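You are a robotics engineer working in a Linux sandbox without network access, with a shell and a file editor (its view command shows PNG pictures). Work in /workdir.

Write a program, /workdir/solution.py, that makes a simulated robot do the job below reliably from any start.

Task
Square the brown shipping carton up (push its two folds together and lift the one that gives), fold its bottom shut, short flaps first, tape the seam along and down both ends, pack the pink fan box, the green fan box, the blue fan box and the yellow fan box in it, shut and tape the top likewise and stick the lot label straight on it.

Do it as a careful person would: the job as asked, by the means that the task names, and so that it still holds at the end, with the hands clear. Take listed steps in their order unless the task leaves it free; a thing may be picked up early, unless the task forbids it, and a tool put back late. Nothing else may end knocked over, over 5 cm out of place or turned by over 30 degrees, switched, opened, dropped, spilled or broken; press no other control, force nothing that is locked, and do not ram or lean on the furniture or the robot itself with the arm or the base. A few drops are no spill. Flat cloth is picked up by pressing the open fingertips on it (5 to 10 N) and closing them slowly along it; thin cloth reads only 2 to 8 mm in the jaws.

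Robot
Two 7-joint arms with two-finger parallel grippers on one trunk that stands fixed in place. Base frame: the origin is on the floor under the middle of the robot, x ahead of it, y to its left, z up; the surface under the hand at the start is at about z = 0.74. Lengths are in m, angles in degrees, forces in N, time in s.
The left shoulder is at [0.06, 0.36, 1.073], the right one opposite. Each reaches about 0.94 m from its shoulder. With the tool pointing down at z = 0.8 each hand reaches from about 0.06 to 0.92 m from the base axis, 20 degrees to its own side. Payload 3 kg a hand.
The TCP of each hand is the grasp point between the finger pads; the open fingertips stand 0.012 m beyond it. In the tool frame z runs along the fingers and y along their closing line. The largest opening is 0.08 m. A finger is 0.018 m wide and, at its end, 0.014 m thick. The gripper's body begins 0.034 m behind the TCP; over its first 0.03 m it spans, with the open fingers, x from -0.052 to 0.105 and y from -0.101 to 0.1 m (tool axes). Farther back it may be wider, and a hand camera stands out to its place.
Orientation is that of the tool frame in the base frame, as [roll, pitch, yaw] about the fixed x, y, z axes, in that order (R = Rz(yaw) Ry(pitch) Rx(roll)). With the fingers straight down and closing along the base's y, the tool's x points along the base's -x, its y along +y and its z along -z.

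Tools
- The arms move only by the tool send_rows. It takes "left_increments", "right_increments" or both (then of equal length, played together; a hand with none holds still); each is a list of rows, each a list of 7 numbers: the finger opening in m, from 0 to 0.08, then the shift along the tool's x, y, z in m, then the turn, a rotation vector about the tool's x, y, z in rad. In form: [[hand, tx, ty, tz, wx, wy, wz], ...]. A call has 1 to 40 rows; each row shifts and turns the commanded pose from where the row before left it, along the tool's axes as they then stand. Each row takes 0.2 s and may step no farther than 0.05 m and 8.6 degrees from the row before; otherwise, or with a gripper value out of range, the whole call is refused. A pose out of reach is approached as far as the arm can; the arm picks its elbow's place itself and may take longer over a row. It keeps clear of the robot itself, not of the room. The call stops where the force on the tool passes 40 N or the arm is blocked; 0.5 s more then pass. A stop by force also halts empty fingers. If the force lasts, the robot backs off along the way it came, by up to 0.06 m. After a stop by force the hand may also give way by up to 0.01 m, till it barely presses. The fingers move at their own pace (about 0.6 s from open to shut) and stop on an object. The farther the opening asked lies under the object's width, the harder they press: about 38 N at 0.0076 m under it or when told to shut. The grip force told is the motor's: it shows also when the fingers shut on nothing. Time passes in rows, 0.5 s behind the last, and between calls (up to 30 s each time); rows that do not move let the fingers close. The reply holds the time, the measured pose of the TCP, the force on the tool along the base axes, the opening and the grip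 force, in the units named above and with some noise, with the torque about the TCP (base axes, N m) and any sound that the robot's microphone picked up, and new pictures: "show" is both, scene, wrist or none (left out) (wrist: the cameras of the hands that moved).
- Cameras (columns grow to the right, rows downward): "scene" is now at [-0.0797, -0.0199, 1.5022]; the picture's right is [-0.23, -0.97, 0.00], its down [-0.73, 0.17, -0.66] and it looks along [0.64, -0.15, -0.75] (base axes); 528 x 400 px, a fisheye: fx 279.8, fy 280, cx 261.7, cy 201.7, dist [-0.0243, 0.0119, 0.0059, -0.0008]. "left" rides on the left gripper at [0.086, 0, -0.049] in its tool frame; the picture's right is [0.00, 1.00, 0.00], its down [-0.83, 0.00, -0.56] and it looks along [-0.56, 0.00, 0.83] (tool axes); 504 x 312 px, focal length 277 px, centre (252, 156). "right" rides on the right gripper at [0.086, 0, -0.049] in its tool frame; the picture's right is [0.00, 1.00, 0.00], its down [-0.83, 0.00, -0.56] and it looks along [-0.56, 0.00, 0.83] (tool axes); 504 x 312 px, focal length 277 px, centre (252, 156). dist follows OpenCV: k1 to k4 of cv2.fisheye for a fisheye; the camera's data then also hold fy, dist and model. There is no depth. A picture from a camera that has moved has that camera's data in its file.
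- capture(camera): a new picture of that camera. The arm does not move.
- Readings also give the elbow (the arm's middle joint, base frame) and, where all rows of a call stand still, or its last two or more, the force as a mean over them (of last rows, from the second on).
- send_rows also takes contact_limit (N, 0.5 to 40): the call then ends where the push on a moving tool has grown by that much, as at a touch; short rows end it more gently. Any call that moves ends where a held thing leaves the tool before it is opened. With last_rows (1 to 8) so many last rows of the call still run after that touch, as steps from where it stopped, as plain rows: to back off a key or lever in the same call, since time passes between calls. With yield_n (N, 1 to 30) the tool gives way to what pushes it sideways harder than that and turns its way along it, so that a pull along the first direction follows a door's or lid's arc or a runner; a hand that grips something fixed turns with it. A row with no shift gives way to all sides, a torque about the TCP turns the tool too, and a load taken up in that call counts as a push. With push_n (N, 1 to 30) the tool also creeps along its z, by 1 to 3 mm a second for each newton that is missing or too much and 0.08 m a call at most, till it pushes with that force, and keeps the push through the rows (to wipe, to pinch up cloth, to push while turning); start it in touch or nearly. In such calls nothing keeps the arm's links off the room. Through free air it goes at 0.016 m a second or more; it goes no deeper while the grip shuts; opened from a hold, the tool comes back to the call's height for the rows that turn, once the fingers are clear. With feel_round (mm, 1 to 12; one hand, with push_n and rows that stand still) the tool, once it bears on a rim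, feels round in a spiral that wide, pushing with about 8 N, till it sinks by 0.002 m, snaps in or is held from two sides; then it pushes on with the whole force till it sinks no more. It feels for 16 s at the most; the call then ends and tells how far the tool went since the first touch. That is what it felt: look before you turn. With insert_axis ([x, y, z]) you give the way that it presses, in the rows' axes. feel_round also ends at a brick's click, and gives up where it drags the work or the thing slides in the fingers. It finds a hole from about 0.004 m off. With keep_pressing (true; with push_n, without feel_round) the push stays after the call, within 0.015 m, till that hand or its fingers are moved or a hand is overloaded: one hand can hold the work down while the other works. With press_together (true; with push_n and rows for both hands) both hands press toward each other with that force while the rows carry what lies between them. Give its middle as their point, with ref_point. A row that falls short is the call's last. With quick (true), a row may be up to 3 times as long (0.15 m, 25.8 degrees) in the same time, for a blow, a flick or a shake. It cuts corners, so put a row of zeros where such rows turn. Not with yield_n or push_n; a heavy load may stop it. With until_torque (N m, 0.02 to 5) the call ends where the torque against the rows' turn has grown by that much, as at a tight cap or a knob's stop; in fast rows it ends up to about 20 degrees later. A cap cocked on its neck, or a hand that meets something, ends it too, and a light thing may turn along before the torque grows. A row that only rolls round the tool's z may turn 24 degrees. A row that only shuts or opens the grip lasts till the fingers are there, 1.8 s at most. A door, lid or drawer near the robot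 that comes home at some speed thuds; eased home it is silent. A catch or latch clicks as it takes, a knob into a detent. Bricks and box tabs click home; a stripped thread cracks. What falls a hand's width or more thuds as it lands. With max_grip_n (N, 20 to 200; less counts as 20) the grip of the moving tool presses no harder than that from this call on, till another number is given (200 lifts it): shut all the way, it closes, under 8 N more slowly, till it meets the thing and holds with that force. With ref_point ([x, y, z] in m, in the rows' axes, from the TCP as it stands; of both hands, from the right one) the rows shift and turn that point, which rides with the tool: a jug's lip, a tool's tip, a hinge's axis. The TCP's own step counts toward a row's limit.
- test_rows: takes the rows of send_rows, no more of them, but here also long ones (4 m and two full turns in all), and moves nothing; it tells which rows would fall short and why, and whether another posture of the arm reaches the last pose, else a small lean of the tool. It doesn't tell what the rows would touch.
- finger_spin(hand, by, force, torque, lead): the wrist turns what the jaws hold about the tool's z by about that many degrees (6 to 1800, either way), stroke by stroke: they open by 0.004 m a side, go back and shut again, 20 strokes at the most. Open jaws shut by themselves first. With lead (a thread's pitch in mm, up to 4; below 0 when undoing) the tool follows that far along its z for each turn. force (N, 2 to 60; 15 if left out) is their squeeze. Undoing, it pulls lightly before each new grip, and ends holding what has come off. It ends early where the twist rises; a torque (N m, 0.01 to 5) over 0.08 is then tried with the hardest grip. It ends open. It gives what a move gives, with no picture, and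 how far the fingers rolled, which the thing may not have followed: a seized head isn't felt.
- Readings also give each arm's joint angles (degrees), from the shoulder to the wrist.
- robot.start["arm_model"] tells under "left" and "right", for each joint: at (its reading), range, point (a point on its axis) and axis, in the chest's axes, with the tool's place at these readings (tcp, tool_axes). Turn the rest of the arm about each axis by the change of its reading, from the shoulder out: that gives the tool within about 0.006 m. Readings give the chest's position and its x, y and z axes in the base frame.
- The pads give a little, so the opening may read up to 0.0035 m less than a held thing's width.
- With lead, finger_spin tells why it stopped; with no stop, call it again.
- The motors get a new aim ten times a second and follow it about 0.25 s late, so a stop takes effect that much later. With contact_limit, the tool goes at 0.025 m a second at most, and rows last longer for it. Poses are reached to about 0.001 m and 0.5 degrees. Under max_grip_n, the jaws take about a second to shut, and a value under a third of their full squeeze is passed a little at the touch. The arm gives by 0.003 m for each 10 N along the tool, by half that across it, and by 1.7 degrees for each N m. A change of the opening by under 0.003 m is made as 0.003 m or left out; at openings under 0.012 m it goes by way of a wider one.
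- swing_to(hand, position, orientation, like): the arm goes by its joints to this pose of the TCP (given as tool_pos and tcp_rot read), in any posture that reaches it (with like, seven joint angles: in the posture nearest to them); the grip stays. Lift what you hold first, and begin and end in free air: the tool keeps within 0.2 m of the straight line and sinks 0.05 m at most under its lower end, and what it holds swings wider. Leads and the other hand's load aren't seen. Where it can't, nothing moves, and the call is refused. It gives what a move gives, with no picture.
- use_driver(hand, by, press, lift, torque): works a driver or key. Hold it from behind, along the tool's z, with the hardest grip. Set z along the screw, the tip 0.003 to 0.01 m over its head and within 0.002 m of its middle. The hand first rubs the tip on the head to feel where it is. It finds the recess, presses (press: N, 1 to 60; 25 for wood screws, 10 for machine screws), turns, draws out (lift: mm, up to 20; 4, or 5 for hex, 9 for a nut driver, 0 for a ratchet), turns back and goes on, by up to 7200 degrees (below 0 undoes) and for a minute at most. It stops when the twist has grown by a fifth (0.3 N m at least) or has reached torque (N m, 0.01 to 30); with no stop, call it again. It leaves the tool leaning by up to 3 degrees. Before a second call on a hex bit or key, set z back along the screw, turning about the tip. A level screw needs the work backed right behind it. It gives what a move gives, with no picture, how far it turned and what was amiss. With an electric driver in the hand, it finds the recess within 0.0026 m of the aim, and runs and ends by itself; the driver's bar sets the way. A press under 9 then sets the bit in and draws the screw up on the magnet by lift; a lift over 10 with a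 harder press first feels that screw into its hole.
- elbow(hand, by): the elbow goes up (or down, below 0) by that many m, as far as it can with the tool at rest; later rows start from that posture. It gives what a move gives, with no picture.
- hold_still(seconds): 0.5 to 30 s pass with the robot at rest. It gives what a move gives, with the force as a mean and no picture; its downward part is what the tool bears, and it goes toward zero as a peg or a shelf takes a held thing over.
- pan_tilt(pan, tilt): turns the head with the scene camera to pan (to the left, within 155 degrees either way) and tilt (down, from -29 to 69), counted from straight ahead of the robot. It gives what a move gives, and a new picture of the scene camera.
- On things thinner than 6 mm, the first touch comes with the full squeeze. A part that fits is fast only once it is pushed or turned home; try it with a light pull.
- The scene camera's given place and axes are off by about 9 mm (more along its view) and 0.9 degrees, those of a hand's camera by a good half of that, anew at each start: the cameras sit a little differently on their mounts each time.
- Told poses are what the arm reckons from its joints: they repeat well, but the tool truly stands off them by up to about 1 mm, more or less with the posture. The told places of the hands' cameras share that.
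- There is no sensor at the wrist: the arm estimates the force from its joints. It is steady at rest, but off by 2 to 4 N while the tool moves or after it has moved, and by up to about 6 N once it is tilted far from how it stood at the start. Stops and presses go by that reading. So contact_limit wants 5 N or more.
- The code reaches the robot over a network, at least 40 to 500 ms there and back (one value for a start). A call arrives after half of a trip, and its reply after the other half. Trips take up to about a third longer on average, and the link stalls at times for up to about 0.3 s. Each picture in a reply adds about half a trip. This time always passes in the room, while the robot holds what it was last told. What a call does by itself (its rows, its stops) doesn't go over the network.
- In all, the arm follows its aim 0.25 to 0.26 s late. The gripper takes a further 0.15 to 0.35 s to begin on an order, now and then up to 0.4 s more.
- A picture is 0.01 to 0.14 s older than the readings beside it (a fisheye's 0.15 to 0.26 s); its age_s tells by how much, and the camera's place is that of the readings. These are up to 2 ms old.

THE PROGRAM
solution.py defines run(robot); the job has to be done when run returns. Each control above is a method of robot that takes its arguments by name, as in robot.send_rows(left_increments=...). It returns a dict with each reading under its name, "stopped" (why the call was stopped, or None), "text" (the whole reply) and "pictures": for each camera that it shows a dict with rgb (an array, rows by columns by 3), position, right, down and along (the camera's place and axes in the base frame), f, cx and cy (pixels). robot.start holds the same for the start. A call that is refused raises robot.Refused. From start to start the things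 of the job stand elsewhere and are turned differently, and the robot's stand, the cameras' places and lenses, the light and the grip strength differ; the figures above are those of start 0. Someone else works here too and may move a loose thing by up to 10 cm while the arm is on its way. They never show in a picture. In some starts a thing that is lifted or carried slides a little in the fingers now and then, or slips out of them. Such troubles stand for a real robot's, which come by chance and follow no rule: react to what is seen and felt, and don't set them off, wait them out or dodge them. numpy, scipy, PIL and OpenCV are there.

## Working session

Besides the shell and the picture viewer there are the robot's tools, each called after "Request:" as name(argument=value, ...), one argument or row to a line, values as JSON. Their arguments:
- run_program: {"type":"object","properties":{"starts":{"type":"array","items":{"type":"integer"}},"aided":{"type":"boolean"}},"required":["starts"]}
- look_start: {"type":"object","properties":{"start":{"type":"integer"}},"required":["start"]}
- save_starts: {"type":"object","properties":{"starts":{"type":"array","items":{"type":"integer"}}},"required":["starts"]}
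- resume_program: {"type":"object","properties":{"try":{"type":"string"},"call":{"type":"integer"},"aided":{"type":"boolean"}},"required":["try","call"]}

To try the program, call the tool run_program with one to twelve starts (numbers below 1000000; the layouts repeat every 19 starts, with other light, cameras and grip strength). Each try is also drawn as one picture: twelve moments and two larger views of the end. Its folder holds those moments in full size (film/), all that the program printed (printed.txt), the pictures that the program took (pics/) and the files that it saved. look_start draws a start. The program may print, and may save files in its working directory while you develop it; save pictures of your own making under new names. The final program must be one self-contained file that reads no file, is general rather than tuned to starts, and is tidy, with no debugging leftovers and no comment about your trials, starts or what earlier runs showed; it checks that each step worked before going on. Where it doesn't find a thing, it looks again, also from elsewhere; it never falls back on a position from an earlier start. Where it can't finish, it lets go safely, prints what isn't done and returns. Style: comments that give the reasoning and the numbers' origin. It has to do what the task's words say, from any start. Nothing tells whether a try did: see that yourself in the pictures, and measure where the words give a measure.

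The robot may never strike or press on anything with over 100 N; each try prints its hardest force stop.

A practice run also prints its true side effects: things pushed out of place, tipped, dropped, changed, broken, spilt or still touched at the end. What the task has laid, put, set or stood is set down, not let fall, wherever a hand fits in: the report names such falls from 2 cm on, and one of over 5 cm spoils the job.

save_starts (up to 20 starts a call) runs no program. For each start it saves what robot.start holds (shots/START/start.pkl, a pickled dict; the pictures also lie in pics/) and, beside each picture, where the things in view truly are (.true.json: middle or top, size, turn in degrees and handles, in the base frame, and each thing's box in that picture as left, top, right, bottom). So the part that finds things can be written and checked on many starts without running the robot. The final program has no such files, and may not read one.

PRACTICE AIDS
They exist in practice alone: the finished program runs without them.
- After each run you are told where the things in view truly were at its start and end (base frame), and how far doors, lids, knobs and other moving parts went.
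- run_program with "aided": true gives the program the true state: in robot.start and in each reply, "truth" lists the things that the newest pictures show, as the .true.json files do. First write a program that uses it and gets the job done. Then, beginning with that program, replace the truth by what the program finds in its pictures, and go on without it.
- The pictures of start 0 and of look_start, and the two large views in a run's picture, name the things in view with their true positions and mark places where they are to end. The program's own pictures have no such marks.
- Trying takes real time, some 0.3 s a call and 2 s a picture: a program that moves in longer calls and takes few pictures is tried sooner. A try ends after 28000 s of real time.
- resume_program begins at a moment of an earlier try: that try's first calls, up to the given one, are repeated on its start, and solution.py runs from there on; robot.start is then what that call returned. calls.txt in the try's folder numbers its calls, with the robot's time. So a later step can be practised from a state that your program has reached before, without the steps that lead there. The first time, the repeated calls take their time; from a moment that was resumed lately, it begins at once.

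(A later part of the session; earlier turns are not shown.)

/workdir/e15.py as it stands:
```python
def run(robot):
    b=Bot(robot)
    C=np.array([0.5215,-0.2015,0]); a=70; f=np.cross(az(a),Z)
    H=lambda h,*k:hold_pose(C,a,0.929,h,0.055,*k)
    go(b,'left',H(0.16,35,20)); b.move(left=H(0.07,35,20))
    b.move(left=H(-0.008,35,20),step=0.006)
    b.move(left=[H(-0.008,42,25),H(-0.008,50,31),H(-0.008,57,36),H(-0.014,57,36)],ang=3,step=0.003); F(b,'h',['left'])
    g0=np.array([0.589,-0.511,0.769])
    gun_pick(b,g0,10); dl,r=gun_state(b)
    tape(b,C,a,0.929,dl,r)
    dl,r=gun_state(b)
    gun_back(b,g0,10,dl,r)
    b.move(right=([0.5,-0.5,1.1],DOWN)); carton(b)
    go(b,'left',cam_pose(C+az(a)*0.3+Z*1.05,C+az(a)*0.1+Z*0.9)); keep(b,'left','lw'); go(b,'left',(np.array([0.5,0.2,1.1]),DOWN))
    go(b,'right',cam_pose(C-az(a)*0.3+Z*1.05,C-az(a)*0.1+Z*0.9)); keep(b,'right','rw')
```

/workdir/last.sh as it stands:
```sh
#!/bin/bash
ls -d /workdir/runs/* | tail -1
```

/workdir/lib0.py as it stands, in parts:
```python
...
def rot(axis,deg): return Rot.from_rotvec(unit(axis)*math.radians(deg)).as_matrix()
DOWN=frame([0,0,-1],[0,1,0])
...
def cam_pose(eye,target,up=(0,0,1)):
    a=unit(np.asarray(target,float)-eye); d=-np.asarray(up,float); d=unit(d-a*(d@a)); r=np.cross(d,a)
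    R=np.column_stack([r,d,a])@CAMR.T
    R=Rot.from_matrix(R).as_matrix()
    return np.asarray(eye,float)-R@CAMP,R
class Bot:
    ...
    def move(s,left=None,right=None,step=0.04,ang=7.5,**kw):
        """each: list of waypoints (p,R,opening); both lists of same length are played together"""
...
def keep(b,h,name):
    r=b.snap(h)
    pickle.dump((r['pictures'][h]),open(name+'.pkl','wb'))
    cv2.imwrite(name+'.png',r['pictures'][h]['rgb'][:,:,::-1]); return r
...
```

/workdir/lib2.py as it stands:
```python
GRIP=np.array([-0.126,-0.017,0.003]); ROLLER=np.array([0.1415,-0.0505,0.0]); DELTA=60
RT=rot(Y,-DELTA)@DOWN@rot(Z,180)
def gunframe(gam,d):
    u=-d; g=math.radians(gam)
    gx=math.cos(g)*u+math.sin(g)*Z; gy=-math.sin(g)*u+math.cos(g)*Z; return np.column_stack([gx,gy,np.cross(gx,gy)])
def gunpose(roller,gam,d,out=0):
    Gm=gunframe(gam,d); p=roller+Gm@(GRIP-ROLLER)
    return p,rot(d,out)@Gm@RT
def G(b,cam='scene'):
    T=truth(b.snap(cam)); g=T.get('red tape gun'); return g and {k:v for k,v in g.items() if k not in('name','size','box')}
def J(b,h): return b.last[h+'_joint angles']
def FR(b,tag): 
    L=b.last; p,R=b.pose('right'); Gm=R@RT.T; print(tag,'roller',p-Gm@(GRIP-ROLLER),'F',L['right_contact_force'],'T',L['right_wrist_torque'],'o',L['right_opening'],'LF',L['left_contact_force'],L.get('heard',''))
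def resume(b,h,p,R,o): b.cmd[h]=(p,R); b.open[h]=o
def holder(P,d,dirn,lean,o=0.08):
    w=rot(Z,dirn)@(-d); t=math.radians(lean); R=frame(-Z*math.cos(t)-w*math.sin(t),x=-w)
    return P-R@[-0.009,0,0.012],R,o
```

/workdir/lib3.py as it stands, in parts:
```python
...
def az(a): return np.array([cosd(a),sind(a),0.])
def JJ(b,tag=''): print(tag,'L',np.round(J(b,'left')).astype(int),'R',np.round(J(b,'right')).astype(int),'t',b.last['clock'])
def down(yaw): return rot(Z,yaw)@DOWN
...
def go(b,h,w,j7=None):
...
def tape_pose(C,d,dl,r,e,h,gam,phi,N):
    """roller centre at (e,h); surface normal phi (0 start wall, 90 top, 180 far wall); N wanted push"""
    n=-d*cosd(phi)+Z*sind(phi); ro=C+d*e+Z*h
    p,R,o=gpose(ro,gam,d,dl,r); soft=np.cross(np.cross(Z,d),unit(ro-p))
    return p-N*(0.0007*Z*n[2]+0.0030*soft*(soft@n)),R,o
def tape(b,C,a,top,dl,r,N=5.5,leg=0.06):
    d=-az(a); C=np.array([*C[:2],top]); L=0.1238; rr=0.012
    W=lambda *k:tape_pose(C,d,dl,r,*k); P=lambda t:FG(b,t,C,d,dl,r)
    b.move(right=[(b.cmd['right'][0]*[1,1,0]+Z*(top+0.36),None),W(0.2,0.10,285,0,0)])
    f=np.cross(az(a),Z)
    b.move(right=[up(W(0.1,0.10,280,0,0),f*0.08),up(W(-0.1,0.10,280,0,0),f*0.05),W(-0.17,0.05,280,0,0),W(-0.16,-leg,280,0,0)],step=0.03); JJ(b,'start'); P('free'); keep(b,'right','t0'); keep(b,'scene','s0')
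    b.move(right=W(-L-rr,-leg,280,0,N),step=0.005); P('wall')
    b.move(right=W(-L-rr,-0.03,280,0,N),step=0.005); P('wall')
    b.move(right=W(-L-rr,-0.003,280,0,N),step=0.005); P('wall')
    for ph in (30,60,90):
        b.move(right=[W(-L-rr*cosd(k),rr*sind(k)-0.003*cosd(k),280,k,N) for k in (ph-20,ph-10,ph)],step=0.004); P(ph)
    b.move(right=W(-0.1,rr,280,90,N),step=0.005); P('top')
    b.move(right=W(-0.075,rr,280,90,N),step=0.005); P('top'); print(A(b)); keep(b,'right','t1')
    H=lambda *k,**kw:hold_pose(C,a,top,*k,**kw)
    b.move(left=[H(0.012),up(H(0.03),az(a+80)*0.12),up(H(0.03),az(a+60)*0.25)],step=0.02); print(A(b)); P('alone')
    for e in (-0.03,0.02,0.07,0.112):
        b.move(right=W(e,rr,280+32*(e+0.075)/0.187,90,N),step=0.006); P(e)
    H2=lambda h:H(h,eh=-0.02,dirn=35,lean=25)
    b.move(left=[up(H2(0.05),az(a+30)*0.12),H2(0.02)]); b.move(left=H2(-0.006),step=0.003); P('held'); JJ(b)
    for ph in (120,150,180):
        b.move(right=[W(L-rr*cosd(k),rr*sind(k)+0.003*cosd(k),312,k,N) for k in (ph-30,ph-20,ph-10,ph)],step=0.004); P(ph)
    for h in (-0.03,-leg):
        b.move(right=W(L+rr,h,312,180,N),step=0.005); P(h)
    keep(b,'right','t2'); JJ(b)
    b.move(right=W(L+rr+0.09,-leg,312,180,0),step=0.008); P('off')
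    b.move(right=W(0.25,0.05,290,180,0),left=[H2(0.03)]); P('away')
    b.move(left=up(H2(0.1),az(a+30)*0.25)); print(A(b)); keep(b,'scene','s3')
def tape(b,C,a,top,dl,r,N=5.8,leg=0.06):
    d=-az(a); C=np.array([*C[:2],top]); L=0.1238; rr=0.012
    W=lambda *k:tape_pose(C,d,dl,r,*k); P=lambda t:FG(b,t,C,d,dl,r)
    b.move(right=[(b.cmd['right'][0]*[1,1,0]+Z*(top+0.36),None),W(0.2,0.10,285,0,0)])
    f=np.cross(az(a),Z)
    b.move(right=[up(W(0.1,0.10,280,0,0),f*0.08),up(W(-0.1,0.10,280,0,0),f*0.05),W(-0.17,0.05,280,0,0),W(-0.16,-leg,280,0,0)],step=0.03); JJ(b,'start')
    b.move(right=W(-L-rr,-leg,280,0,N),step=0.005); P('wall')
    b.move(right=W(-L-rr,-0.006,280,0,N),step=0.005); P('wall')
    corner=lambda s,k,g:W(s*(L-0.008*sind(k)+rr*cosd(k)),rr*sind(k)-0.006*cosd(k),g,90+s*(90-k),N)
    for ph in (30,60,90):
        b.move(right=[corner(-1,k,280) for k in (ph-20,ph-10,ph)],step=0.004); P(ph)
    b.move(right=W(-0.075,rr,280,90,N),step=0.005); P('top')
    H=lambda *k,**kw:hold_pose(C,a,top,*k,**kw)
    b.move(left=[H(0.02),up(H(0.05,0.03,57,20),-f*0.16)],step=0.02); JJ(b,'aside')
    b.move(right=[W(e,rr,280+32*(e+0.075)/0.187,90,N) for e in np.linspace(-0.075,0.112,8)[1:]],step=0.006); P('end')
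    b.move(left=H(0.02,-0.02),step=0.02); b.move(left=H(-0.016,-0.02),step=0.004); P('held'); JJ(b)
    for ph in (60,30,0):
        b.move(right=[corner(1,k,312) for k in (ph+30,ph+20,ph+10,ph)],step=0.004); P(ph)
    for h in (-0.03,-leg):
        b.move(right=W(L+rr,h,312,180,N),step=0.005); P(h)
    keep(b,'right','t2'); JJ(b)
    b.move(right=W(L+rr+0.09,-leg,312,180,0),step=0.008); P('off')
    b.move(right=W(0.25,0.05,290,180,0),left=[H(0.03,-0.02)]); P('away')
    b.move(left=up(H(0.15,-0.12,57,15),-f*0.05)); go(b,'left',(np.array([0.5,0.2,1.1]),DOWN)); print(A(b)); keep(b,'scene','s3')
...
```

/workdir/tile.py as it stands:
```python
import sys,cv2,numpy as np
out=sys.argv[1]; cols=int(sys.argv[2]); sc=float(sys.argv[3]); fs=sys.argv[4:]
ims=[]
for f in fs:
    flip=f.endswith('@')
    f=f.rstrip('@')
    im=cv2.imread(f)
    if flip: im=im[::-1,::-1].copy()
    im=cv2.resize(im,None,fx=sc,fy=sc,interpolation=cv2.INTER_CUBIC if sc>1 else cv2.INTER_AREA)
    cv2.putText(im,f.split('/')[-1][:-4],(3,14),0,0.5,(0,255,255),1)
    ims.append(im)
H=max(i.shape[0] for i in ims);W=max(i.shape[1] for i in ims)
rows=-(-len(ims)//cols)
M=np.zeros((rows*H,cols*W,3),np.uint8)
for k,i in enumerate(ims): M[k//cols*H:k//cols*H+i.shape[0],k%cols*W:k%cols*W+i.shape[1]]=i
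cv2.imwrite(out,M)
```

```bash
cd /workdir && head -24 $(./last.sh)/printed.txt | cut -c1-170
```

```text
go left [  52   15    0  110    0   60 -203] [  30   31   30   80  -10   53 -196] err [ 0.4 -0.  -0.2] [ 0.  -0.   0.2] 
h | l [0.5025, -0.2536, 0.9435] F[0.7, 4.3, 19.8] T[-0.3, -0.08, -0.41] o0.0801
gun up | r [0.6498, -0.518, 1.0884] F[-0.2, -0.5, -5.1] T[-0.03, 0.34, -0.06] o0.0221
{'centre': [0.701, -0.492, 0.966], 'yaw': 10.0, 'tilt': 65, 'foot_top_z': [0.815, 1.118], 'handles': [[0.665, -0.515, 1.051]]}
centre in tool [-0.0555  0.0169  0.1221] delta 65.57918016203463 r 0.13414217918482538
start L [  46   35    7  103  -21    6 -164] R [ 9 13 15 92 20 88 39] t 212.9
wall roller e,lat,h [-0.1316  0.0011 -0.0596] F [-4.8  0.7 -5.2] T 1.41 o 0.0221 LF [0.1, 3.8, 17.8] 
wall roller e,lat,h [-0.1303  0.0004 -0.0055] F [-4.6  1.  -5.8] T 1.22 o 0.0221 LF [-0.1, 3.6, 17.7] rip, rip
30 roller e,lat,h [-0.1279  0.001   0.0005] F [-4.2  1.6 -3.5] T 1.18 o 0.0221 LF [-0.7, 3.9, 18.1] rip
60 roller e,lat,h [-0.1233  0.0017  0.0045] F [-4.5  1.  -4.7] T 0.6 o 0.0221 LF [-0.2, 3.4, 17.6] 
90 roller e,lat,h [-0.1192  0.0014  0.009 ] F [-2.5  0.5 -2.2] T 0.39 o 0.0221 LF [-0.2, 3.5, 17.8] 
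top roller e,lat,h [-0.0764 -0.0001  0.011 ] F [-0.8  1.1  2.1] T 0.29 o 0.0221 LF [-0.3, 3.9, 17.8] rip
aside L [  45   10   16  125  -12   26 -163] R [ 4  3 12 94 22 98 34] t 229.2
end roller e,lat,h [ 0.1141 -0.0006  0.0087] F [-1.2  1.5  0.8] T 1.15 o 0.0221 LF [0.7, 3.1, -1.5] rip, rip, rip, rip
held roller e,lat,h [0.1148 0.0004 0.0086] F [-0.2  1.8  1.4] T 1.05 o 0.0221 LF [-0.1, 5.3, 23.9] 
 L [  37   29   11  114  -15    1 -174] R [-14 -13 -18 122  30 105 -22] t 248.8
60 roller e,lat,h [ 0.118  -0.0005  0.0084] F [-1.   1.2  1.1] T 1.04 o 0.0221 LF [0.4, 4.8, 23.8] 
30 roller e,lat,h [ 0.118  -0.0005  0.0084] F [-1.   1.2  1.2] T 1.02 o 0.0221 LF [0.4, 5.0, 23.8] 
0 roller e,lat,h [ 0.1181 -0.0005  0.0084] F [-1.   1.2  1.2] T 1.02 o 0.0221 LF [0.3, 4.9, 23.7] 
-0.03 roller e,lat,h [ 0.1138  0.0016 -0.008 ] F [2.  1.9 7.6] T 1.89 o 0.0235 LF [0.7, 4.7, 23.5] rip
-0.06 roller e,lat,h [ 0.1126  0.0013 -0.0382] F [1.8 2.4 6.5] T 2.22 o 0.0272 LF [0.6, 4.9, 23.4] rip
 L [  37   29   11  114  -15    1 -174] R [-14 -10 -19 128  30 100 -27] t 257.8
off roller e,lat,h [ 0.2275 -0.0011 -0.06  ] F [ 0.6  0.6 -7.3] T 0.01 o 0.0244 LF [0.0, 5.4, 24.0] rip, snap
away roller e,lat,h [ 0.251  -0.0018  0.0497] F [ 0.8  1.7 -6.7] T -0.16 o 0.0221 LF [-1.3, 1.4, -1.8] 
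```

```bash
cd /workdir && python3 - <<'EOF'
s=open('/workdir/lib3.py').read()
i=s.rindex("    for ph in (60,30,0):")
j=s.rindex("    keep(b,'right','t2'); JJ(b)")
s=s[:i]+"""    for e,h in ((0.128,0.003),(0.133,-0.003),(0.135,-0.008),(0.135,-0.013)):
        b.move(right=W(e,h,312,0,0),step=0.003); P((e,h))
    for h in (-0.014,-0.03,-leg):
        b.move(right=W(L+rr,h,312,180,N),step=0.005); P(h)
"""+s[j:]
open('/workdir/lib3.py','w').write(s)
s=open('/workdir/e15.py').read()
i=s.index("    go(b,'left',cam_pose")
s=s[:i]+"""    b.move(left=cam_pose(C+az(a)*0.3+Z*1.1,C+az(a)*0.1+Z*0.9,up=-az(a+90))); keep(b,'left','lw'); go(b,'left',(np.array([0.5,0.2,1.1]),DOWN))
    b.move(right=cam_pose(C-az(a)*0.3+Z*1.1,C-az(a)*0.1+Z*0.9,up=-az(a+90))); keep(b,'right','rw')
"""
s=s.replace("up=-az(a+90)","up=az(a+90)")
open('/workdir/e15.py','w').write(s)
EOF
cat lib0.py lib1.py lib2.py lib3.py e15.py > solution.py
```

```text
(no output)
```

Request:
resume_program(
  try="034_start4",
  call=67,
  aided=true,
)

```text
start 4: the program crashed; ended at 304 s after 50 calls; force stops 0; side effects: none; picture: runs/038_start4/film.png
truly, at the start (base frame, m): brown shipping carton middle [0.545, -0.085, 0.742], turned -90.0 degrees; pink fan box middle [0.51, 0.115, 0.759], turned 0.0 degrees; brown shipping carton inside top [0.5, -0.085, 0.828], turned -90.0 degrees; green fan box middle [0.643, 0.307, 0.759], turned 76.0 degrees; blue fan box middle [0.512, 0.334, 0.759], turned 163.0 degrees; yellow fan box middle [0.744, 0.33, 0.759], turned -110.0 degrees; lot label middle [0.695, 0.13, 0.815], turned -90.0 degrees; brown shipping carton left wall middle [0.545, -0.05, 0.749], turned to 2.0 degrees (shut 90.0, open 0.0); brown shipping carton left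 bottom flap middle [0.455, -0.05, 0.749], turned to 0.0 degrees (shut 90.0, open 0.0); brown shipping carton front bottom flap middle [0.451, -0.085, 0.742], turned to 0.0 degrees (shut 90.0, open 0.0); brown shipping carton left top flap middle [0.635, -0.05, 0.749], turned to 0.0 degrees (shut 90.0, open 0.0); brown shipping carton back wall middle [0.545, -0.255, 0.752], turned to 178.0 degrees (shut 90.0, open 0.0); brown shipping carton front top flap middle [0.639, -0.085, 0.742], turned to 0.0 degrees (shut 90.0, open 0.0); brown shipping carton back bottom flap middle [0.451, -0.255, 0.752], turned to 0.0 degrees (shut 90.0, open 0.0); brown shipping carton back top flap middle [0.639, -0.255, 0.752], turned to 0.0 degrees (shut 90.0, open 0.0); label feeder middle [0.721, 0.13, 0.777], turned -90.0 degrees
truly, at the end (base frame, m): brown shipping carton middle [0.44, -0.174, 0.876], turned -110.0 degrees; pink fan box middle [0.51, 0.115, 0.759], turned 0.0 degrees; brown shipping carton inside top [0.521, -0.205, 0.921], turned -110.0 degrees; green fan box middle [0.643, 0.307, 0.759], turned 76.0 degrees; blue fan box middle [0.512, 0.334, 0.759], turned 163.0 degrees; yellow fan box middle [0.744, 0.33, 0.759], turned -110.0 degrees; lot label middle [0.695, 0.13, 0.815], turned -90.0 degrees; brown shipping carton back bottom flap middle [0.563, -0.217, 0.927], turned to 90.3 degrees (shut 90.0, open 0.0); brown shipping carton front bottom flap middle [0.48, -0.189, 0.927], turned to 90.3 degrees (shut 90.0, open 0.0); brown shipping carton right bottom flap middle [0.494, -0.277, 0.922], turned to 91.1 degrees (shut 90.0, open 0.0); brown shipping carton right wall middle [0.479, -0.318, 0.876], turned to 90.9 degrees (shut 90.0, open 0.0); brown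 shipping carton back wall middle [0.604, -0.232, 0.876], turned to 89.1 degrees (shut 90.0, open 0.0); label feeder middle [0.721, 0.13, 0.777], turned -90.0 degrees; red tape gun middle [0.584, -0.512, 0.769], turned 10.0 degrees; brown shipping carton back top flap middle [0.603, -0.232, 0.783], turned to 1.0 degrees (shut 90.0, open 0.0); brown shipping carton right top flap middle [0.479, -0.317, 0.787], turned to -0.0 degrees (shut 90.0, open 0.0)
truly, parts that move: brown shipping carton left wall turns from 90 (shut) to 0 (open) degrees: 2 at the start, 2 to 2 on the way, 2 at the end; brown shipping carton left bottom flap turns from 90 (shut) to 0 (open) degrees: 0 at the start, 0 to 0 on the way, 0 at the end; brown shipping carton front bottom flap turns from 90 (shut) to 0 (open) degrees: 0 at the start, 0 to 90.3 on the way, 90.3 at the end; brown shipping carton left top flap turns from 90 (shut) to 0 (open) degrees: 0 at the start, 0 to 0 on the way, 0 at the end; brown shipping carton back wall turns from 90 (shut) to 0 (open) degrees: 178 at the start, 89.1 to 178 on the way, 89.1 at the end; brown shipping carton front top flap turns from 90 (shut) to 0 (open) degrees: 0 at the start, 0 to 1.9 on the way, 1.3 at the end; brown shipping carton back bottom flap turns from 90 (shut) to 0 (open) degrees: 0 at the start, 0 to 90.4 on the way, 90.3 at the end; brown shipping carton back top flap turns from 90 (shut) to 0 (open) degrees: 0 at the start, 0 to 1.8 on the way, 1 at the end
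0.0039] F [2.6 1.1 7.5] T 1.62 o 0.0224 LF [-0.1, 4.6, 22.7] 
(0.135, -0.013) roller e,lat,h [ 0.1253  0.0017 -0.0004] F [1.2 1.3 5.8] T 1.85 o 0.0227 LF [-0.1, 4.5, 22.6] 
-0.014 roller e,lat,h [ 0.1206  0.0009 -0.0002] F [1.2 0.5 2.5] T 0.78 o 0.0227 LF [0.0, 4.2, 22.2] 
-0.03 roller e,lat,h [ 0.1142  0.0021 -0.0084] F [2.3 1.7 7.4] T 2.03 o 0.0235 LF [-0.1, 4.4, 22.5] rip
-0.06 roller e,lat,h [ 0.1124  0.002  -0.0384] F [1.2 1.8 5.9] T 2.05 o 0.0272 LF [-0.3, 4.8, 22.8] rip
 L [  37   29   11  114  -15    1 -174] R [-14 -10 -19 128  30 100 -27] t 259.7
off roller e,lat,h [ 0.2273 -0.0015 -0.0607] F [ 0.1  1.2 -5.2] T -0.22 o 0.0244 LF [-0.5, 4.4, 23.0] snap
away roller e,lat,h [0.2475 0.0001 0.0507] F [ 0.3  1.6 -6.3] T -0.07 o 0.0227 LF [0.5, 2.3, -2.5] 
go left [ 20  15   0 110   0  60  20] [ 18 -15   1 131   0  64  20] err [-0.1 -0.3  0.5] [-0.  -0.2 -0.1] 
fbf=90.3 rbf=91.1 rw=90.9 C[0.44, -0.174, 0.876] -110.0 90 G[0.425, -0.437, 1.124] 78.0 92
{'centre': [0.425, -0.437, 1.124], 'yaw': 78.0, 'tilt': 92, 'foot_top_z': [0.958, 1.29], 'handles': [[0.414, -0.48, 1.208]]}
centre in tool [-0.048   0.0113  0.1297] delta 69.70184896521369 r 0.13823990488672044
nose | r [0.6686, -0.5141, 1.0243] F[0.4, -0.5, -4.2] T[0.05, 0.45, 0.05] o0.0221
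laid | r [0.4538, -0.5518, 0.773] F[-0.3, -1.8, 4.7] T[0.31, 0.17, -0.24] o0.0221
{'centre': [0.584, -0.512, 0.77], 'yaw': 10.0, 'tilt': 2, 'foot_top_z': [0.736, 0.805], 'handles': [[0.494, -0.545, 0.767]]}
{'centre': [0.584, -0.512, 0.769], 'yaw': 10.0, 'tilt': 0, 'foot_top_z': [0.74, 0.798], 'handles': [[0.495, -0.545, 0.769]]}
{'right wall': ([0.479, -0.318, 0.876], 90.9)} [0.44, -0.174, 0.876] -110.0
STOP None ['left hand out of reach, approached as far as the arm can: row 9 (row 9: the arm is stretched; short by 0.003 m and 1.0 degrees)']
Traceback (most recent call last):
  File "solution.py", line 313, in run
    b.move(left=cam_pose(C+az(a)*0.3+Z*1.1,C+az(a)*0.1+Z*0.9,up=az(a+90))); keep(b,'left','lw'); go(b,'left',(np.array([0.5,0.2,1.1]),DOWN))
    ~~~~~~^^^^^^^^^^^^^^^^^^^^^^^^^^^^^^^^^^^^^^^^^^^^^^^^^^^^^^^^^^^^^^^^
  File "solution.py", line 58, in move
    if not getattr(s,'lax',False): raise RuntimeError('stop')
                                   ^^^^^^^^^^^^^^^^^^^^^^^^^^
RuntimeError: stop
```

```bash
cd /workdir && d=$(./last.sh); sed -n 14,22p $d/printed.txt | cut -c1-170; python3 tile.py v/a.png 2 1.3 $d/t2.png $d/s3.png $d/lw.png $d/rw.png; tail -3 $d/calls.txt
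```

```text
end roller e,lat,h [ 0.1129 -0.0002  0.009 ] F [-1.3  1.2  1.6] T 1.31 o 0.0221 LF [-0.8, 3.4, -0.8] rip, rip, rip, rip
held roller e,lat,h [0.1137 0.0009 0.0087] F [-0.9  1.8  1.5] T 1.16 o 0.0221 LF [-0.9, 5.0, 23.0] 
 L [  37   29   11  114  -15    1 -174] R [-14 -13 -18 122  30 105 -22] t 248.8
(0.128, 0.003) roller e,lat,h [ 0.1219 -0.0008  0.0087] F [-1.1  0.2  1. ] T 1.05 o 0.0221 LF [0.0, 4.2, 22.3] 
(0.133, -0.003) roller e,lat,h [ 0.1241 -0.0003  0.0073] F [-0.6  0.4  4.9] T 1.42 o 0.0221 LF [-0.3, 4.5, 22.6] 
(0.135, -0.008) roller e,lat,h [0.1266 0.001  0.0039] F [2.6 1.1 7.5] T 1.62 o 0.0224 LF [-0.1, 4.6, 22.7] 
(0.135, -0.013) roller e,lat,h [ 0.1253  0.0017 -0.0004] F [1.2 1.3 5.8] T 1.85 o 0.0227 LF [-0.1, 4.5, 22.6] 
-0.014 roller e,lat,h [ 0.1206  0.0009 -0.0002] F [1.2 0.5 2.5] T 0.78 o 0.0227 LF [0.0, 4.2, 22.2] 
-0.03 roller e,lat,h [ 0.1142  0.0021 -0.0084] F [2.3 1.7 7.4] T 2.03 o 0.0235 LF [-0.1, 4.4, 22.5] rip
115 300.1 s send_rows
116 300.5 s capture
117 303.8 s send_rows[ WARN:0@0.022] global loadsave.cpp:275 findDecoder imread_('/workdir/runs/038_start4/lw.png'): can't open/read file: check file path/integrity
Traceback (most recent call last):
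  File "/workdir/tile.py", line 9, in <module>
    im=cv2.resize(im,None,fx=sc,fy=sc,interpolation=cv2.INTER_CUBIC if sc>1 else cv2.INTER_AREA)
cv2.error: OpenCV(4.12.0) /io/opencv/modules/imgproc/src/resize.cpp:4208: error: (-215:Assertion failed) !ssize.empty() in function 'resize'
```

View /workdir/v/a.png

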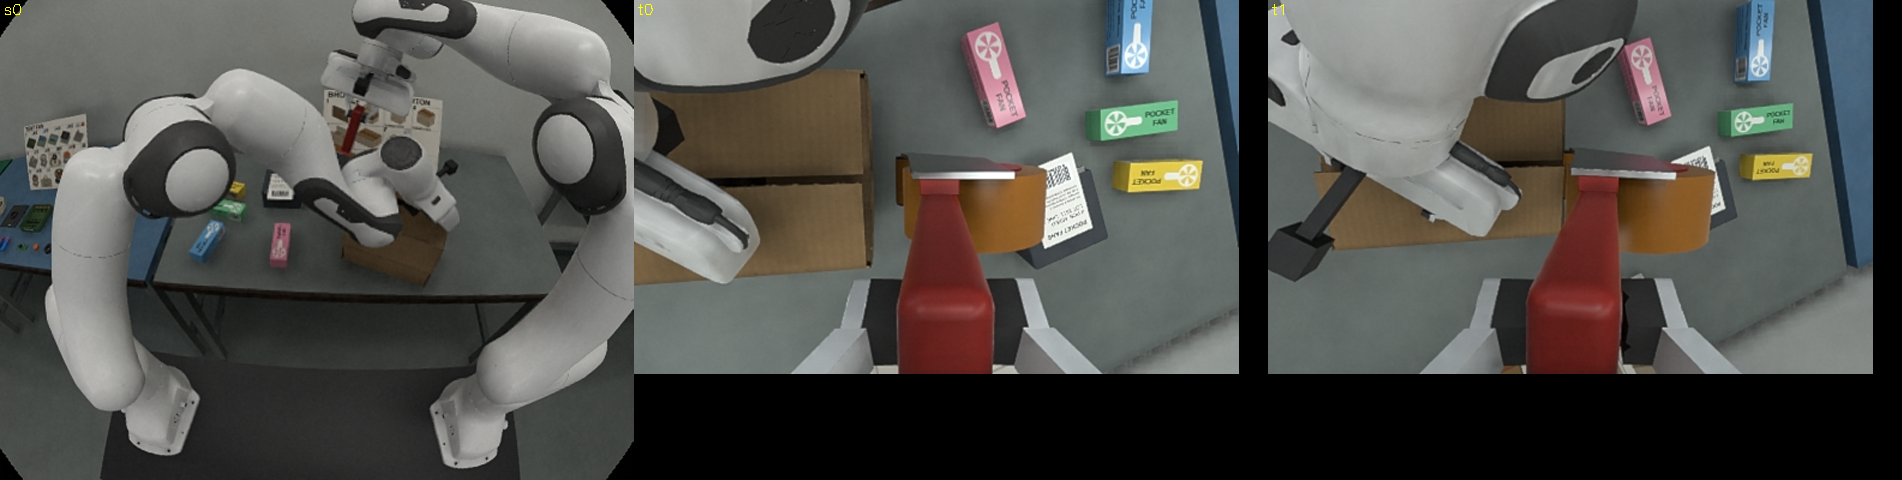

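```bash
cd /workdir && python3 - <<'EOF'
s=open('/workdir/lib3.py').read()
s=s.replace("((0.128,0.003),(0.133,-0.003),(0.135,-0.008),(0.135,-0.013))","((0.130,0.002),(0.143,0.003),(0.140,-0.012))")
open('/workdir/lib3.py','w').write(s)
s=open('/workdir/e15.py').read()
i=s.index("    b.move(left=cam_pose")
s=s[:i]+"""    b.move(left=(C+az(a)*0.25+Z*1.02,rot(az(a-90),-20)@down(a-180+30))); keep(b,'left','lw'); go(b,'left',(np.array([0.5,0.2,1.1]),DOWN))
    b.move(right=(C-az(a)*0.25+Z*1.02,rot(az(a-90),20)@down(a-30))); keep(b,'right','rw'); go(b,'right',(np.array([0.5,-0.5,1.1]),DOWN))
"""
open('/workdir/e15.py','w').write(s)
EOF
cat lib0.py lib1.py lib2.py lib3.py e15.py > solution.py
```

```text
(no output)
```

Request:
resume_program(
  try="034_start4",
  call=67,
  aided=true,
)

```text
start 4: the program crashed; ended at 260 s after 30 calls; force stops 1, the hardest at 50 N; side effects: pk carton back bottom is still touched; pk carton front bottom is still touched; pk gun is still touched; picture: runs/039_start4/film.png
truly, at the start (base frame, m): brown shipping carton middle [0.545, -0.085, 0.742], turned -90.0 degrees; pink fan box middle [0.51, 0.115, 0.759], turned 0.0 degrees; brown shipping carton inside top [0.5, -0.085, 0.828], turned -90.0 degrees; green fan box middle [0.643, 0.307, 0.759], turned 76.0 degrees; blue fan box middle [0.512, 0.334, 0.759], turned 163.0 degrees; yellow fan box middle [0.744, 0.33, 0.759], turned -110.0 degrees; lot label middle [0.695, 0.13, 0.815], turned -90.0 degrees; brown shipping carton left wall middle [0.545, -0.05, 0.749], turned to 2.0 degrees (shut 90.0, open 0.0); brown shipping carton left bottom flap middle [0.455, -0.05, 0.749], turned to 0.0 degrees (shut 90.0, open 0.0); brown shipping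 carton front bottom flap middle [0.451, -0.085, 0.742], turned to 0.0 degrees (shut 90.0, open 0.0); brown shipping carton left top flap middle [0.635, -0.05, 0.749], turned to 0.0 degrees (shut 90.0, open 0.0); brown shipping carton back wall middle [0.545, -0.255, 0.752], turned to 178.0 degrees (shut 90.0, open 0.0); brown shipping carton front top flap middle [0.639, -0.085, 0.742], turned to 0.0 degrees (shut 90.0, open 0.0); brown shipping carton back bottom flap middle [0.451, -0.255, 0.752], turned to 0.0 degrees (shut 90.0, open 0.0); brown shipping carton back top flap middle [0.639, -0.255, 0.752], turned to 0.0 degrees (shut 90.0, open 0.0); label feeder middle [0.721, 0.13, 0.777], turned -90.0 degrees
truly, at the end (base frame, m): brown shipping carton middle [0.442, -0.175, 0.876], turned -110.0 degrees; pink fan box middle [0.51, 0.115, 0.759], turned 0.0 degrees; green fan box middle [0.643, 0.307, 0.759], turned 76.0 degrees; blue fan box middle [0.512, 0.334, 0.759], turned 163.0 degrees; yellow fan box middle [0.744, 0.33, 0.759], turned -110.0 degrees; lot label middle [0.695, 0.13, 0.815], turned -90.0 degrees; brown shipping carton front bottom flap middle [0.482, -0.19, 0.927], turned to 90.3 degrees (shut 90.0, open 0.0); brown shipping carton back bottom flap middle [0.565, -0.217, 0.927], turned to 90.3 degrees (shut 90.0, open 0.0); brown shipping carton right bottom flap middle [0.496, -0.277, 0.923], turned to 90.8 degrees (shut 90.0, open 0.0); brown shipping carton right wall middle [0.481, -0.318, 0.876], turned to 90.9 degrees (shut 90.0, open 0.0); red tape gun middle [0.454, -0.382, 1.036], turned 71.0 degrees; brown shipping carton front top flap middle [0.442, -0.175, 0.783], turned to 0.6 degrees (shut 90.0, open 0.0); brown shipping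 carton right top flap middle [0.481, -0.318, 0.787], turned to -0.0 degrees (shut 90.0, open 0.0); label feeder middle [0.721, 0.13, 0.777], turned -90.0 degrees; leaflet middle [0.939, -0.2, 0.873], turned -90.0 degrees
truly, parts that move: brown shipping carton left wall turns from 90 (shut) to 0 (open) degrees: 2 at the start, 2 to 2 on the way, 2 at the end; brown shipping carton left bottom flap turns from 90 (shut) to 0 (open) degrees: 0 at the start, 0 to 0 on the way, 0 at the end; brown shipping carton front bottom flap turns from 90 (shut) to 0 (open) degrees: 0 at the start, 0 to 90.3 on the way, 90.3 at the end; brown shipping carton left top flap turns from 90 (shut) to 0 (open) degrees: 0 at the start, 0 to 0 on the way, 0 at the end; brown shipping carton back wall turns from 90 (shut) to 0 (open) degrees: 178 at the start, 89.1 to 178 on the way, 89.1 at the end; brown shipping carton front top flap turns from 90 (shut) to 0 (open) degrees: 0 at the start, 0 to 1.9 on the way, 0.6 at the end; brown shipping carton back bottom flap turns from 90 (shut) to 0 (open) degrees: 0 at the start, 0 to 90.3 on the way, 90.3 at the end; brown shipping carton back top flap turns from 90 (shut) to 0 (open) degrees: 0 at the start, 0 to 2.1 on the way, 1.9 at the end
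.57918016203463 r 0.13414217918482538
start L [  46   35    7  103  -21    6 -164] R [ 9 13 15 92 20 88 39] t 212.9
wall roller e,lat,h [-0.1316  0.0011 -0.0596] F [-4.8  0.7 -5.2] T 1.41 o 0.0221 LF [0.1, 3.8, 17.8] 
wall roller e,lat,h [-0.1303  0.0004 -0.0055] F [-4.6  1.  -5.8] T 1.22 o 0.0221 LF [-0.1, 3.6, 17.7] rip, rip
30 roller e,lat,h [-0.1279  0.001   0.0005] F [-4.2  1.6 -3.5] T 1.18 o 0.0221 LF [-0.7, 3.9, 18.1] rip
60 roller e,lat,h [-0.1233  0.0017  0.0045] F [-4.5  1.  -4.7] T 0.6 o 0.0221 LF [-0.2, 3.4, 17.6] 
90 roller e,lat,h [-0.1192  0.0014  0.009 ] F [-2.5  0.5 -2.2] T 0.39 o 0.0221 LF [-0.2, 3.5, 17.8] 
top roller e,lat,h [-0.0764 -0.0001  0.011 ] F [-0.8  1.1  2.1] T 0.29 o 0.0221 LF [-0.3, 3.9, 17.8] rip
aside L [  45   10   16  125  -12   26 -163] R [ 4  3 12 94 22 98 34] t 229.2
end roller e,lat,h [ 0.1141 -0.0006  0.0087] F [-1.2  1.5  0.8] T 1.15 o 0.0221 LF [0.7, 3.1, -1.5] rip, rip, rip, rip
held roller e,lat,h [0.1148 0.0004 0.0086] F [-0.2  1.8  1.4] T 1.05 o 0.0221 LF [-0.1, 5.3, 23.9] 
 L [  37   29   11  114  -15    1 -174] R [-14 -13 -18 122  30 105 -22] t 248.8
(0.13, 0.002) roller e,lat,h [ 0.1246 -0.0013  0.0083] F [ 0.1 -0.5  1.8] T 0.9 o 0.0221 LF [0.8, 4.9, 23.9] 
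(0.143, 0.003) roller e,lat,h [ 0.1437 -0.0011  0.0029] F [-0.2  0.7 -5.2] T -0.35 o 0.0221 LF [0.8, 4.7, 23.7] 
(0.14, -0.012) roller e,lat,h [ 0.1408 -0.0011 -0.0125] F [-0.5  1.1 -7. ] T -0.24 o 0.0221 LF [0.5, 4.9, 24.1] 
-0.014 roller e,lat,h [ 0.1317 -0.0016 -0.01  ] F [ 3.8  0.6 -4.9] T -1.17 o 0.0221 LF [1.0, 4.8, 23.7] 
-0.03 roller e,lat,h [ 0.131  -0.0012 -0.0252] F [ 3.7  1.8 -5. ] T -0.8 o 0.0224 LF [0.4, 5.2, 24.0] 
STOP stopped in row 6 (right hand): the force on the tool passed its limit at 50 N (the readings are from after the stop); the commanded pose is now the measured one []
Traceback (most recent call last):
  File "solution.py", line 309, in run
    tape(b,C,a,0.929,dl,r)
    ~~~~^^^^^^^^^^^^^^^^^^
  File "solution.py", line 288, in tape
    b.move(right=W(L+rr,h,312,180,N),step=0.005); P(h)
    ~~~~~~^^^^^^^^^^^^^^^^^^^^^^^^^^^^^^^^^^^^^^
  File "solution.py", line 58, in move
    if not getattr(s,'lax',False): raise RuntimeError('stop')
                                   ^^^^^^^^^^^^^^^^^^^^^^^^^^
RuntimeError: stop
```

```bash
cd /workdir && d=$(./last.sh); sed -n 17,25p $d/printed.txt | cut -c1-150; python3 tile.py v/a.png 2 1.3 $d/t2.png $d/s3.png $d/lw.png $d/rw.png; tail -3 $d/calls.txt
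```

```text
(0.13, 0.002) roller e,lat,h [ 0.1246 -0.0013  0.0083] F [ 0.1 -0.5  1.8] T 0.9 o 0.0221 LF [0.8, 4.9, 23.9] 
(0.143, 0.003) roller e,lat,h [ 0.1437 -0.0011  0.0029] F [-0.2  0.7 -5.2] T -0.35 o 0.0221 LF [0.8, 4.7, 23.7] 
(0.14, -0.012) roller e,lat,h [ 0.1408 -0.0011 -0.0125] F [-0.5  1.1 -7. ] T -0.24 o 0.0221 LF [0.5, 4.9, 24.1] 
-0.014 roller e,lat,h [ 0.1317 -0.0016 -0.01  ] F [ 3.8  0.6 -4.9] T -1.17 o 0.0221 LF [1.0, 4.8, 23.7] 
-0.03 roller e,lat,h [ 0.131  -0.0012 -0.0252] F [ 3.7  1.8 -5. ] T -0.8 o 0.0224 LF [0.4, 5.2, 24.0] 
STOP stopped in row 6 (right hand): the force on the tool passed its limit at 50 N (the readings are from after the stop); the commanded pose is now t
Traceback (most recent call last):
95 256.2 s send_rows
96 257.9 s send_rows
97 260.1 s send_rows[ WARN:0@0.007] global loadsave.cpp:275 findDecoder imread_('/workdir/runs/039_start4/t2.png'): can't open/read file: check file path/integrity
Traceback (most recent call last):
  File "/workdir/tile.py", line 9, in <module>
    im=cv2.resize(im,None,fx=sc,fy=sc,interpolation=cv2.INTER_CUBIC if sc>1 else cv2.INTER_AREA)
cv2.error: OpenCV(4.12.0) /io/opencv/modules/imgproc/src/resize.cpp:4208: error: (-215:Assertion failed) !ssize.empty() in function 'resize'
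```

View /workdir/v/a.png

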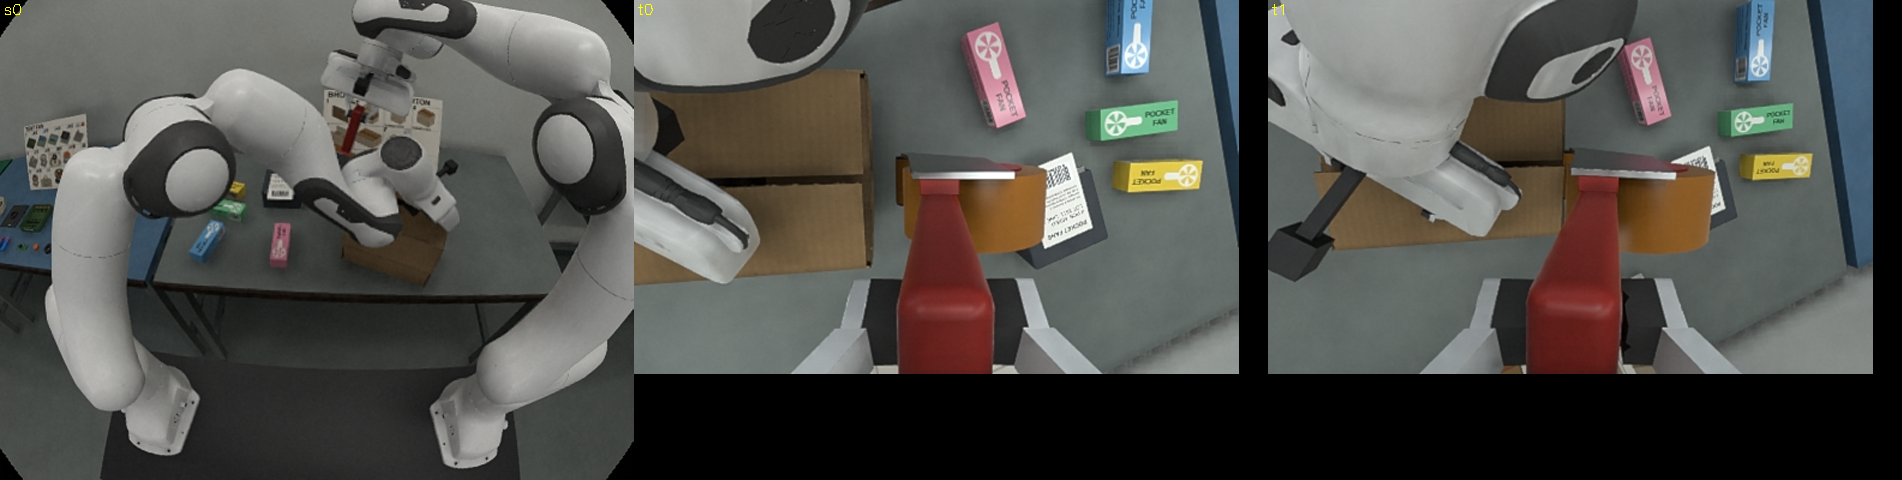

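```bash
cd /workdir && python3 - <<'EOF'
s=open('/workdir/lib3.py').read()
i=s.rindex("def tape(b")
t=s[i:].replace("280+32*","280+42*").replace("312","322").replace("((0.130,0.002),(0.143,0.003),(0.140,-0.012))","((0.132,-0.001),(0.145,0.0),(0.140,-0.012))").replace("322,180,N)","322,180,7)").replace("280,0,N)","280,0,6.3)")
s=s[:i]+t
s=s.replace("0.0007*Z*n[2]+0.0030*soft","0.0004*Z*n[2]+0.0003*n+0.0029*soft")
open('/workdir/lib3.py','w').write(s)
EOF
cat lib0.py lib1.py lib2.py lib3.py e15.py > solution.py
```

```text
(no output)
```

Request:
resume_program(
  try="034_start4",
  call=67,
  aided=true,
)

```text
start 4: the program ran to its end; ended at 310 s after 54 calls; force stops 0; side effects: none; picture: runs/040_start4/film.png
truly, at the start (base frame, m): brown shipping carton middle [0.545, -0.085, 0.742], turned -90.0 degrees; pink fan box middle [0.51, 0.115, 0.759], turned 0.0 degrees; brown shipping carton inside top [0.5, -0.085, 0.828], turned -90.0 degrees; green fan box middle [0.643, 0.307, 0.759], turned 76.0 degrees; blue fan box middle [0.512, 0.334, 0.759], turned 163.0 degrees; yellow fan box middle [0.744, 0.33, 0.759], turned -110.0 degrees; lot label middle [0.695, 0.13, 0.815], turned -90.0 degrees; brown shipping carton left wall middle [0.545, -0.05, 0.749], turned to 2.0 degrees (shut 90.0, open 0.0); brown shipping carton left bottom flap middle [0.455, -0.05, 0.749], turned to 0.0 degrees (shut 90.0, open 0.0); brown shipping carton front bottom flap middle [0.451, -0.085, 0.742], turned to 0.0 degrees (shut 90.0, open 0.0); brown shipping carton left top flap middle [0.635, -0.05, 0.749], turned to 0.0 degrees (shut 90.0, open 0.0); brown shipping carton back wall middle [0.545, -0.255, 0.752], turned to 178.0 degrees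 (shut 90.0, open 0.0); brown shipping carton front top flap middle [0.639, -0.085, 0.742], turned to 0.0 degrees (shut 90.0, open 0.0); brown shipping carton back bottom flap middle [0.451, -0.255, 0.752], turned to 0.0 degrees (shut 90.0, open 0.0); brown shipping carton back top flap middle [0.639, -0.255, 0.752], turned to 0.0 degrees (shut 90.0, open 0.0); label feeder middle [0.721, 0.13, 0.777], turned -90.0 degrees
truly, at the end (base frame, m): brown shipping carton middle [0.44, -0.174, 0.876], turned -110.0 degrees; pink fan box middle [0.51, 0.115, 0.759], turned 0.0 degrees; brown shipping carton inside top [0.521, -0.204, 0.921], turned -110.0 degrees; green fan box middle [0.643, 0.307, 0.759], turned 76.0 degrees; blue fan box middle [0.512, 0.334, 0.759], turned 163.0 degrees; yellow fan box middle [0.744, 0.33, 0.759], turned -110.0 degrees; lot label middle [0.695, 0.13, 0.815], turned -90.0 degrees; brown shipping carton right bottom flap middle [0.494, -0.276, 0.923], turned to 90.8 degrees (shut 90.0, open 0.0); brown shipping carton right wall middle [0.479, -0.317, 0.876], turned to 90.8 degrees (shut 90.0, open 0.0); brown shipping carton back bottom flap middle [0.563, -0.217, 0.927], turned to 90.3 degrees (shut 90.0, open 0.0); red tape gun middle [0.585, -0.515, 0.769], turned 10.0 degrees; brown shipping carton front bottom flap middle [0.48, -0.189, 0.927], turned to 90.3 degrees (shut 90.0, open 0.0); brown shipping carton right top flap middle [0.479, -0.317, 0.787], turned to -0.0 degrees (shut 90.0, open 0.0); brown shipping carton back wall middle [0.603, -0.232, 0.876], turned to 89.2 degrees (shut 90.0, open 0.0); brown shipping carton left wall middle [0.564, -0.089, 0.876], turned to 90.8 degrees (shut 90.0, open 0.0); brown shipping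 carton left bottom flap middle [0.549, -0.129, 0.923], turned to 90.8 degrees (shut 90.0, open 0.0)
truly, parts that move: brown shipping carton left wall turns from 90 (shut) to 0 (open) degrees: 2 at the start, 2 to 90.8 on the way, 90.8 at the end; brown shipping carton left bottom flap turns from 90 (shut) to 0 (open) degrees: 0 at the start, 0 to 90.8 on the way, 90.8 at the end; brown shipping carton front bottom flap turns from 90 (shut) to 0 (open) degrees: 0 at the start, 0 to 90.3 on the way, 90.3 at the end; brown shipping carton left top flap turns from 90 (shut) to 0 (open) degrees: 0 at the start, 0 to 0 on the way, 0 at the end; brown shipping carton back wall turns from 90 (shut) to 0 (open) degrees: 178 at the start, 89.2 to 178 on the way, 89.2 at the end; brown shipping carton front top flap turns from 90 (shut) to 0 (open) degrees: 0 at the start, 0 to 1.8 on the way, 1.4 at the end; brown shipping carton back bottom flap turns from 90 (shut) to 0 (open) degrees: 0 at the start, 0 to 90.3 on the way, 90.3 at the end; brown shipping carton back top flap turns from 90 (shut) to 0 (open) degrees: 0 at the start, 0 to 2.3 on the way, 2.3 at the end
] F [-0.7  1.4  3. ] T 0.36 o 0.0221 LF [1.0, 6.4, 20.4] rip
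aside L [  45   10   16  125  -11   26 -163] R [ 4  3 11 93 22 99 34] t 226.9
end roller e,lat,h [ 0.1158 -0.0005  0.0081] F [-0.8  0.9  1.9] T 1.36 o 0.0221 LF [-1.5, 2.6, -0.5] rip, rip, rip, rip
held roller e,lat,h [0.1161 0.001  0.0077] F [0.1 1.8 1.4] T 1.25 o 0.0221 LF [-0.9, 7.2, 24.2] 
 L [  37   29   11  114  -15    1 -173] R [-16  -6 -24 122  33 109 -34] t 247.9
(0.132, -0.001) roller e,lat,h [ 0.1364  0.0003 -0.0038] F [ 0.6  1.9 -5.4] T -0.27 o 0.0221 LF [0.2, 6.3, 23.3] 
(0.145, 0.0) roller e,lat,h [ 0.146  -0.0003  0.0013] F [-0.1  0.7 -6.1] T -0.34 o 0.0221 LF [-0.3, 7.2, 23.7] 
(0.14, -0.012) roller e,lat,h [ 0.14   -0.0002 -0.0114] F [ 0.7  0.7 -6.5] T -0.42 o 0.0221 LF [-0.3, 6.8, 23.7] 
-0.014 roller e,lat,h [ 0.1312  0.0008 -0.0084] F [ 4.2  1.2 -5.9] T -1.04 o 0.0221 LF [0.2, 6.4, 23.4] rip
-0.03 roller e,lat,h [ 0.1308  0.0004 -0.0237] F [ 3.4  0.7 -5.1] T -1.22 o 0.0224 LF [-0.1, 6.9, 23.5] rip
-0.06 roller e,lat,h [ 0.1304  0.0007 -0.053 ] F [ 3.2  0.9 -6.3] T -0.9 o 0.0224 LF [-0.1, 7.3, 24.0] rip
 L [  37   29   11  114  -16    1 -173] R [-16  -4 -24 126  31 103 -37] t 258.9
off roller e,lat,h [ 0.2271  0.     -0.0586] F [ 0.7  0.8 -6.2] T -0.17 o 0.0224 LF [-0.8, 7.6, 24.2] snap
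away roller e,lat,h [0.2488 0.001  0.0519] F [ 1.9  0.1 -6. ] T -0.07 o 0.0221 LF [-1.1, 3.1, -1.8] 
go left [ 20  15   0 110   0  60  20] [ 19 -15   1 131   0  64  20] err [-0.2 -0.4  0.4] [ 0.1 -0.1 -0.2] 
fbf=90.3 rbf=90.8 rw=90.8 C[0.44, -0.174, 0.876] -110.0 90 G[0.433, -0.44, 1.129] 71.0 90
{'centre': [0.433, -0.44, 1.129], 'yaw': 71.0, 'tilt': 90, 'foot_top_z': [0.964, 1.295], 'handles': [[0.418, -0.484, 1.212]]}
centre in tool [-0.0551  0.014   0.1231] delta 65.87996642236467 r 0.13482703969283039
nose | r [0.6537, -0.5193, 1.0168] F[0.7, -0.6, -6.1] T[0.01, 0.51, -0.02] o0.0221
laid | r [0.4599, -0.5546, 0.7737] F[-2.1, -2.0, 4.5] T[0.32, -0.15, -0.23] o0.0221
{'centre': [0.585, -0.515, 0.769], 'yaw': 10.0, 'tilt': 0, 'foot_top_z': [0.739, 0.799], 'handles': [[0.496, -0.548, 0.769]]}
{'centre': [0.585, -0.515, 0.769], 'yaw': 10.0, 'tilt': 0, 'foot_top_z': [0.74, 0.798], 'handles': [[0.496, -0.548, 0.769]]}
{'right wall': ([0.479, -0.317, 0.876], 90.8)} [0.44, -0.174, 0.876] -110.0
go left [ 20  15   0 110   0  60  20] [ 19 -15   0 131   0  64  20] err [0.  0.4 0.2] [0.1 0.  0.1] 
go right [-18  15   0 110   0  60 -18] [-14 -16  -3 132  -1  64 -17] err [ 0.   0.  -0.5] [-0.1 -0.1  0.1]
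```

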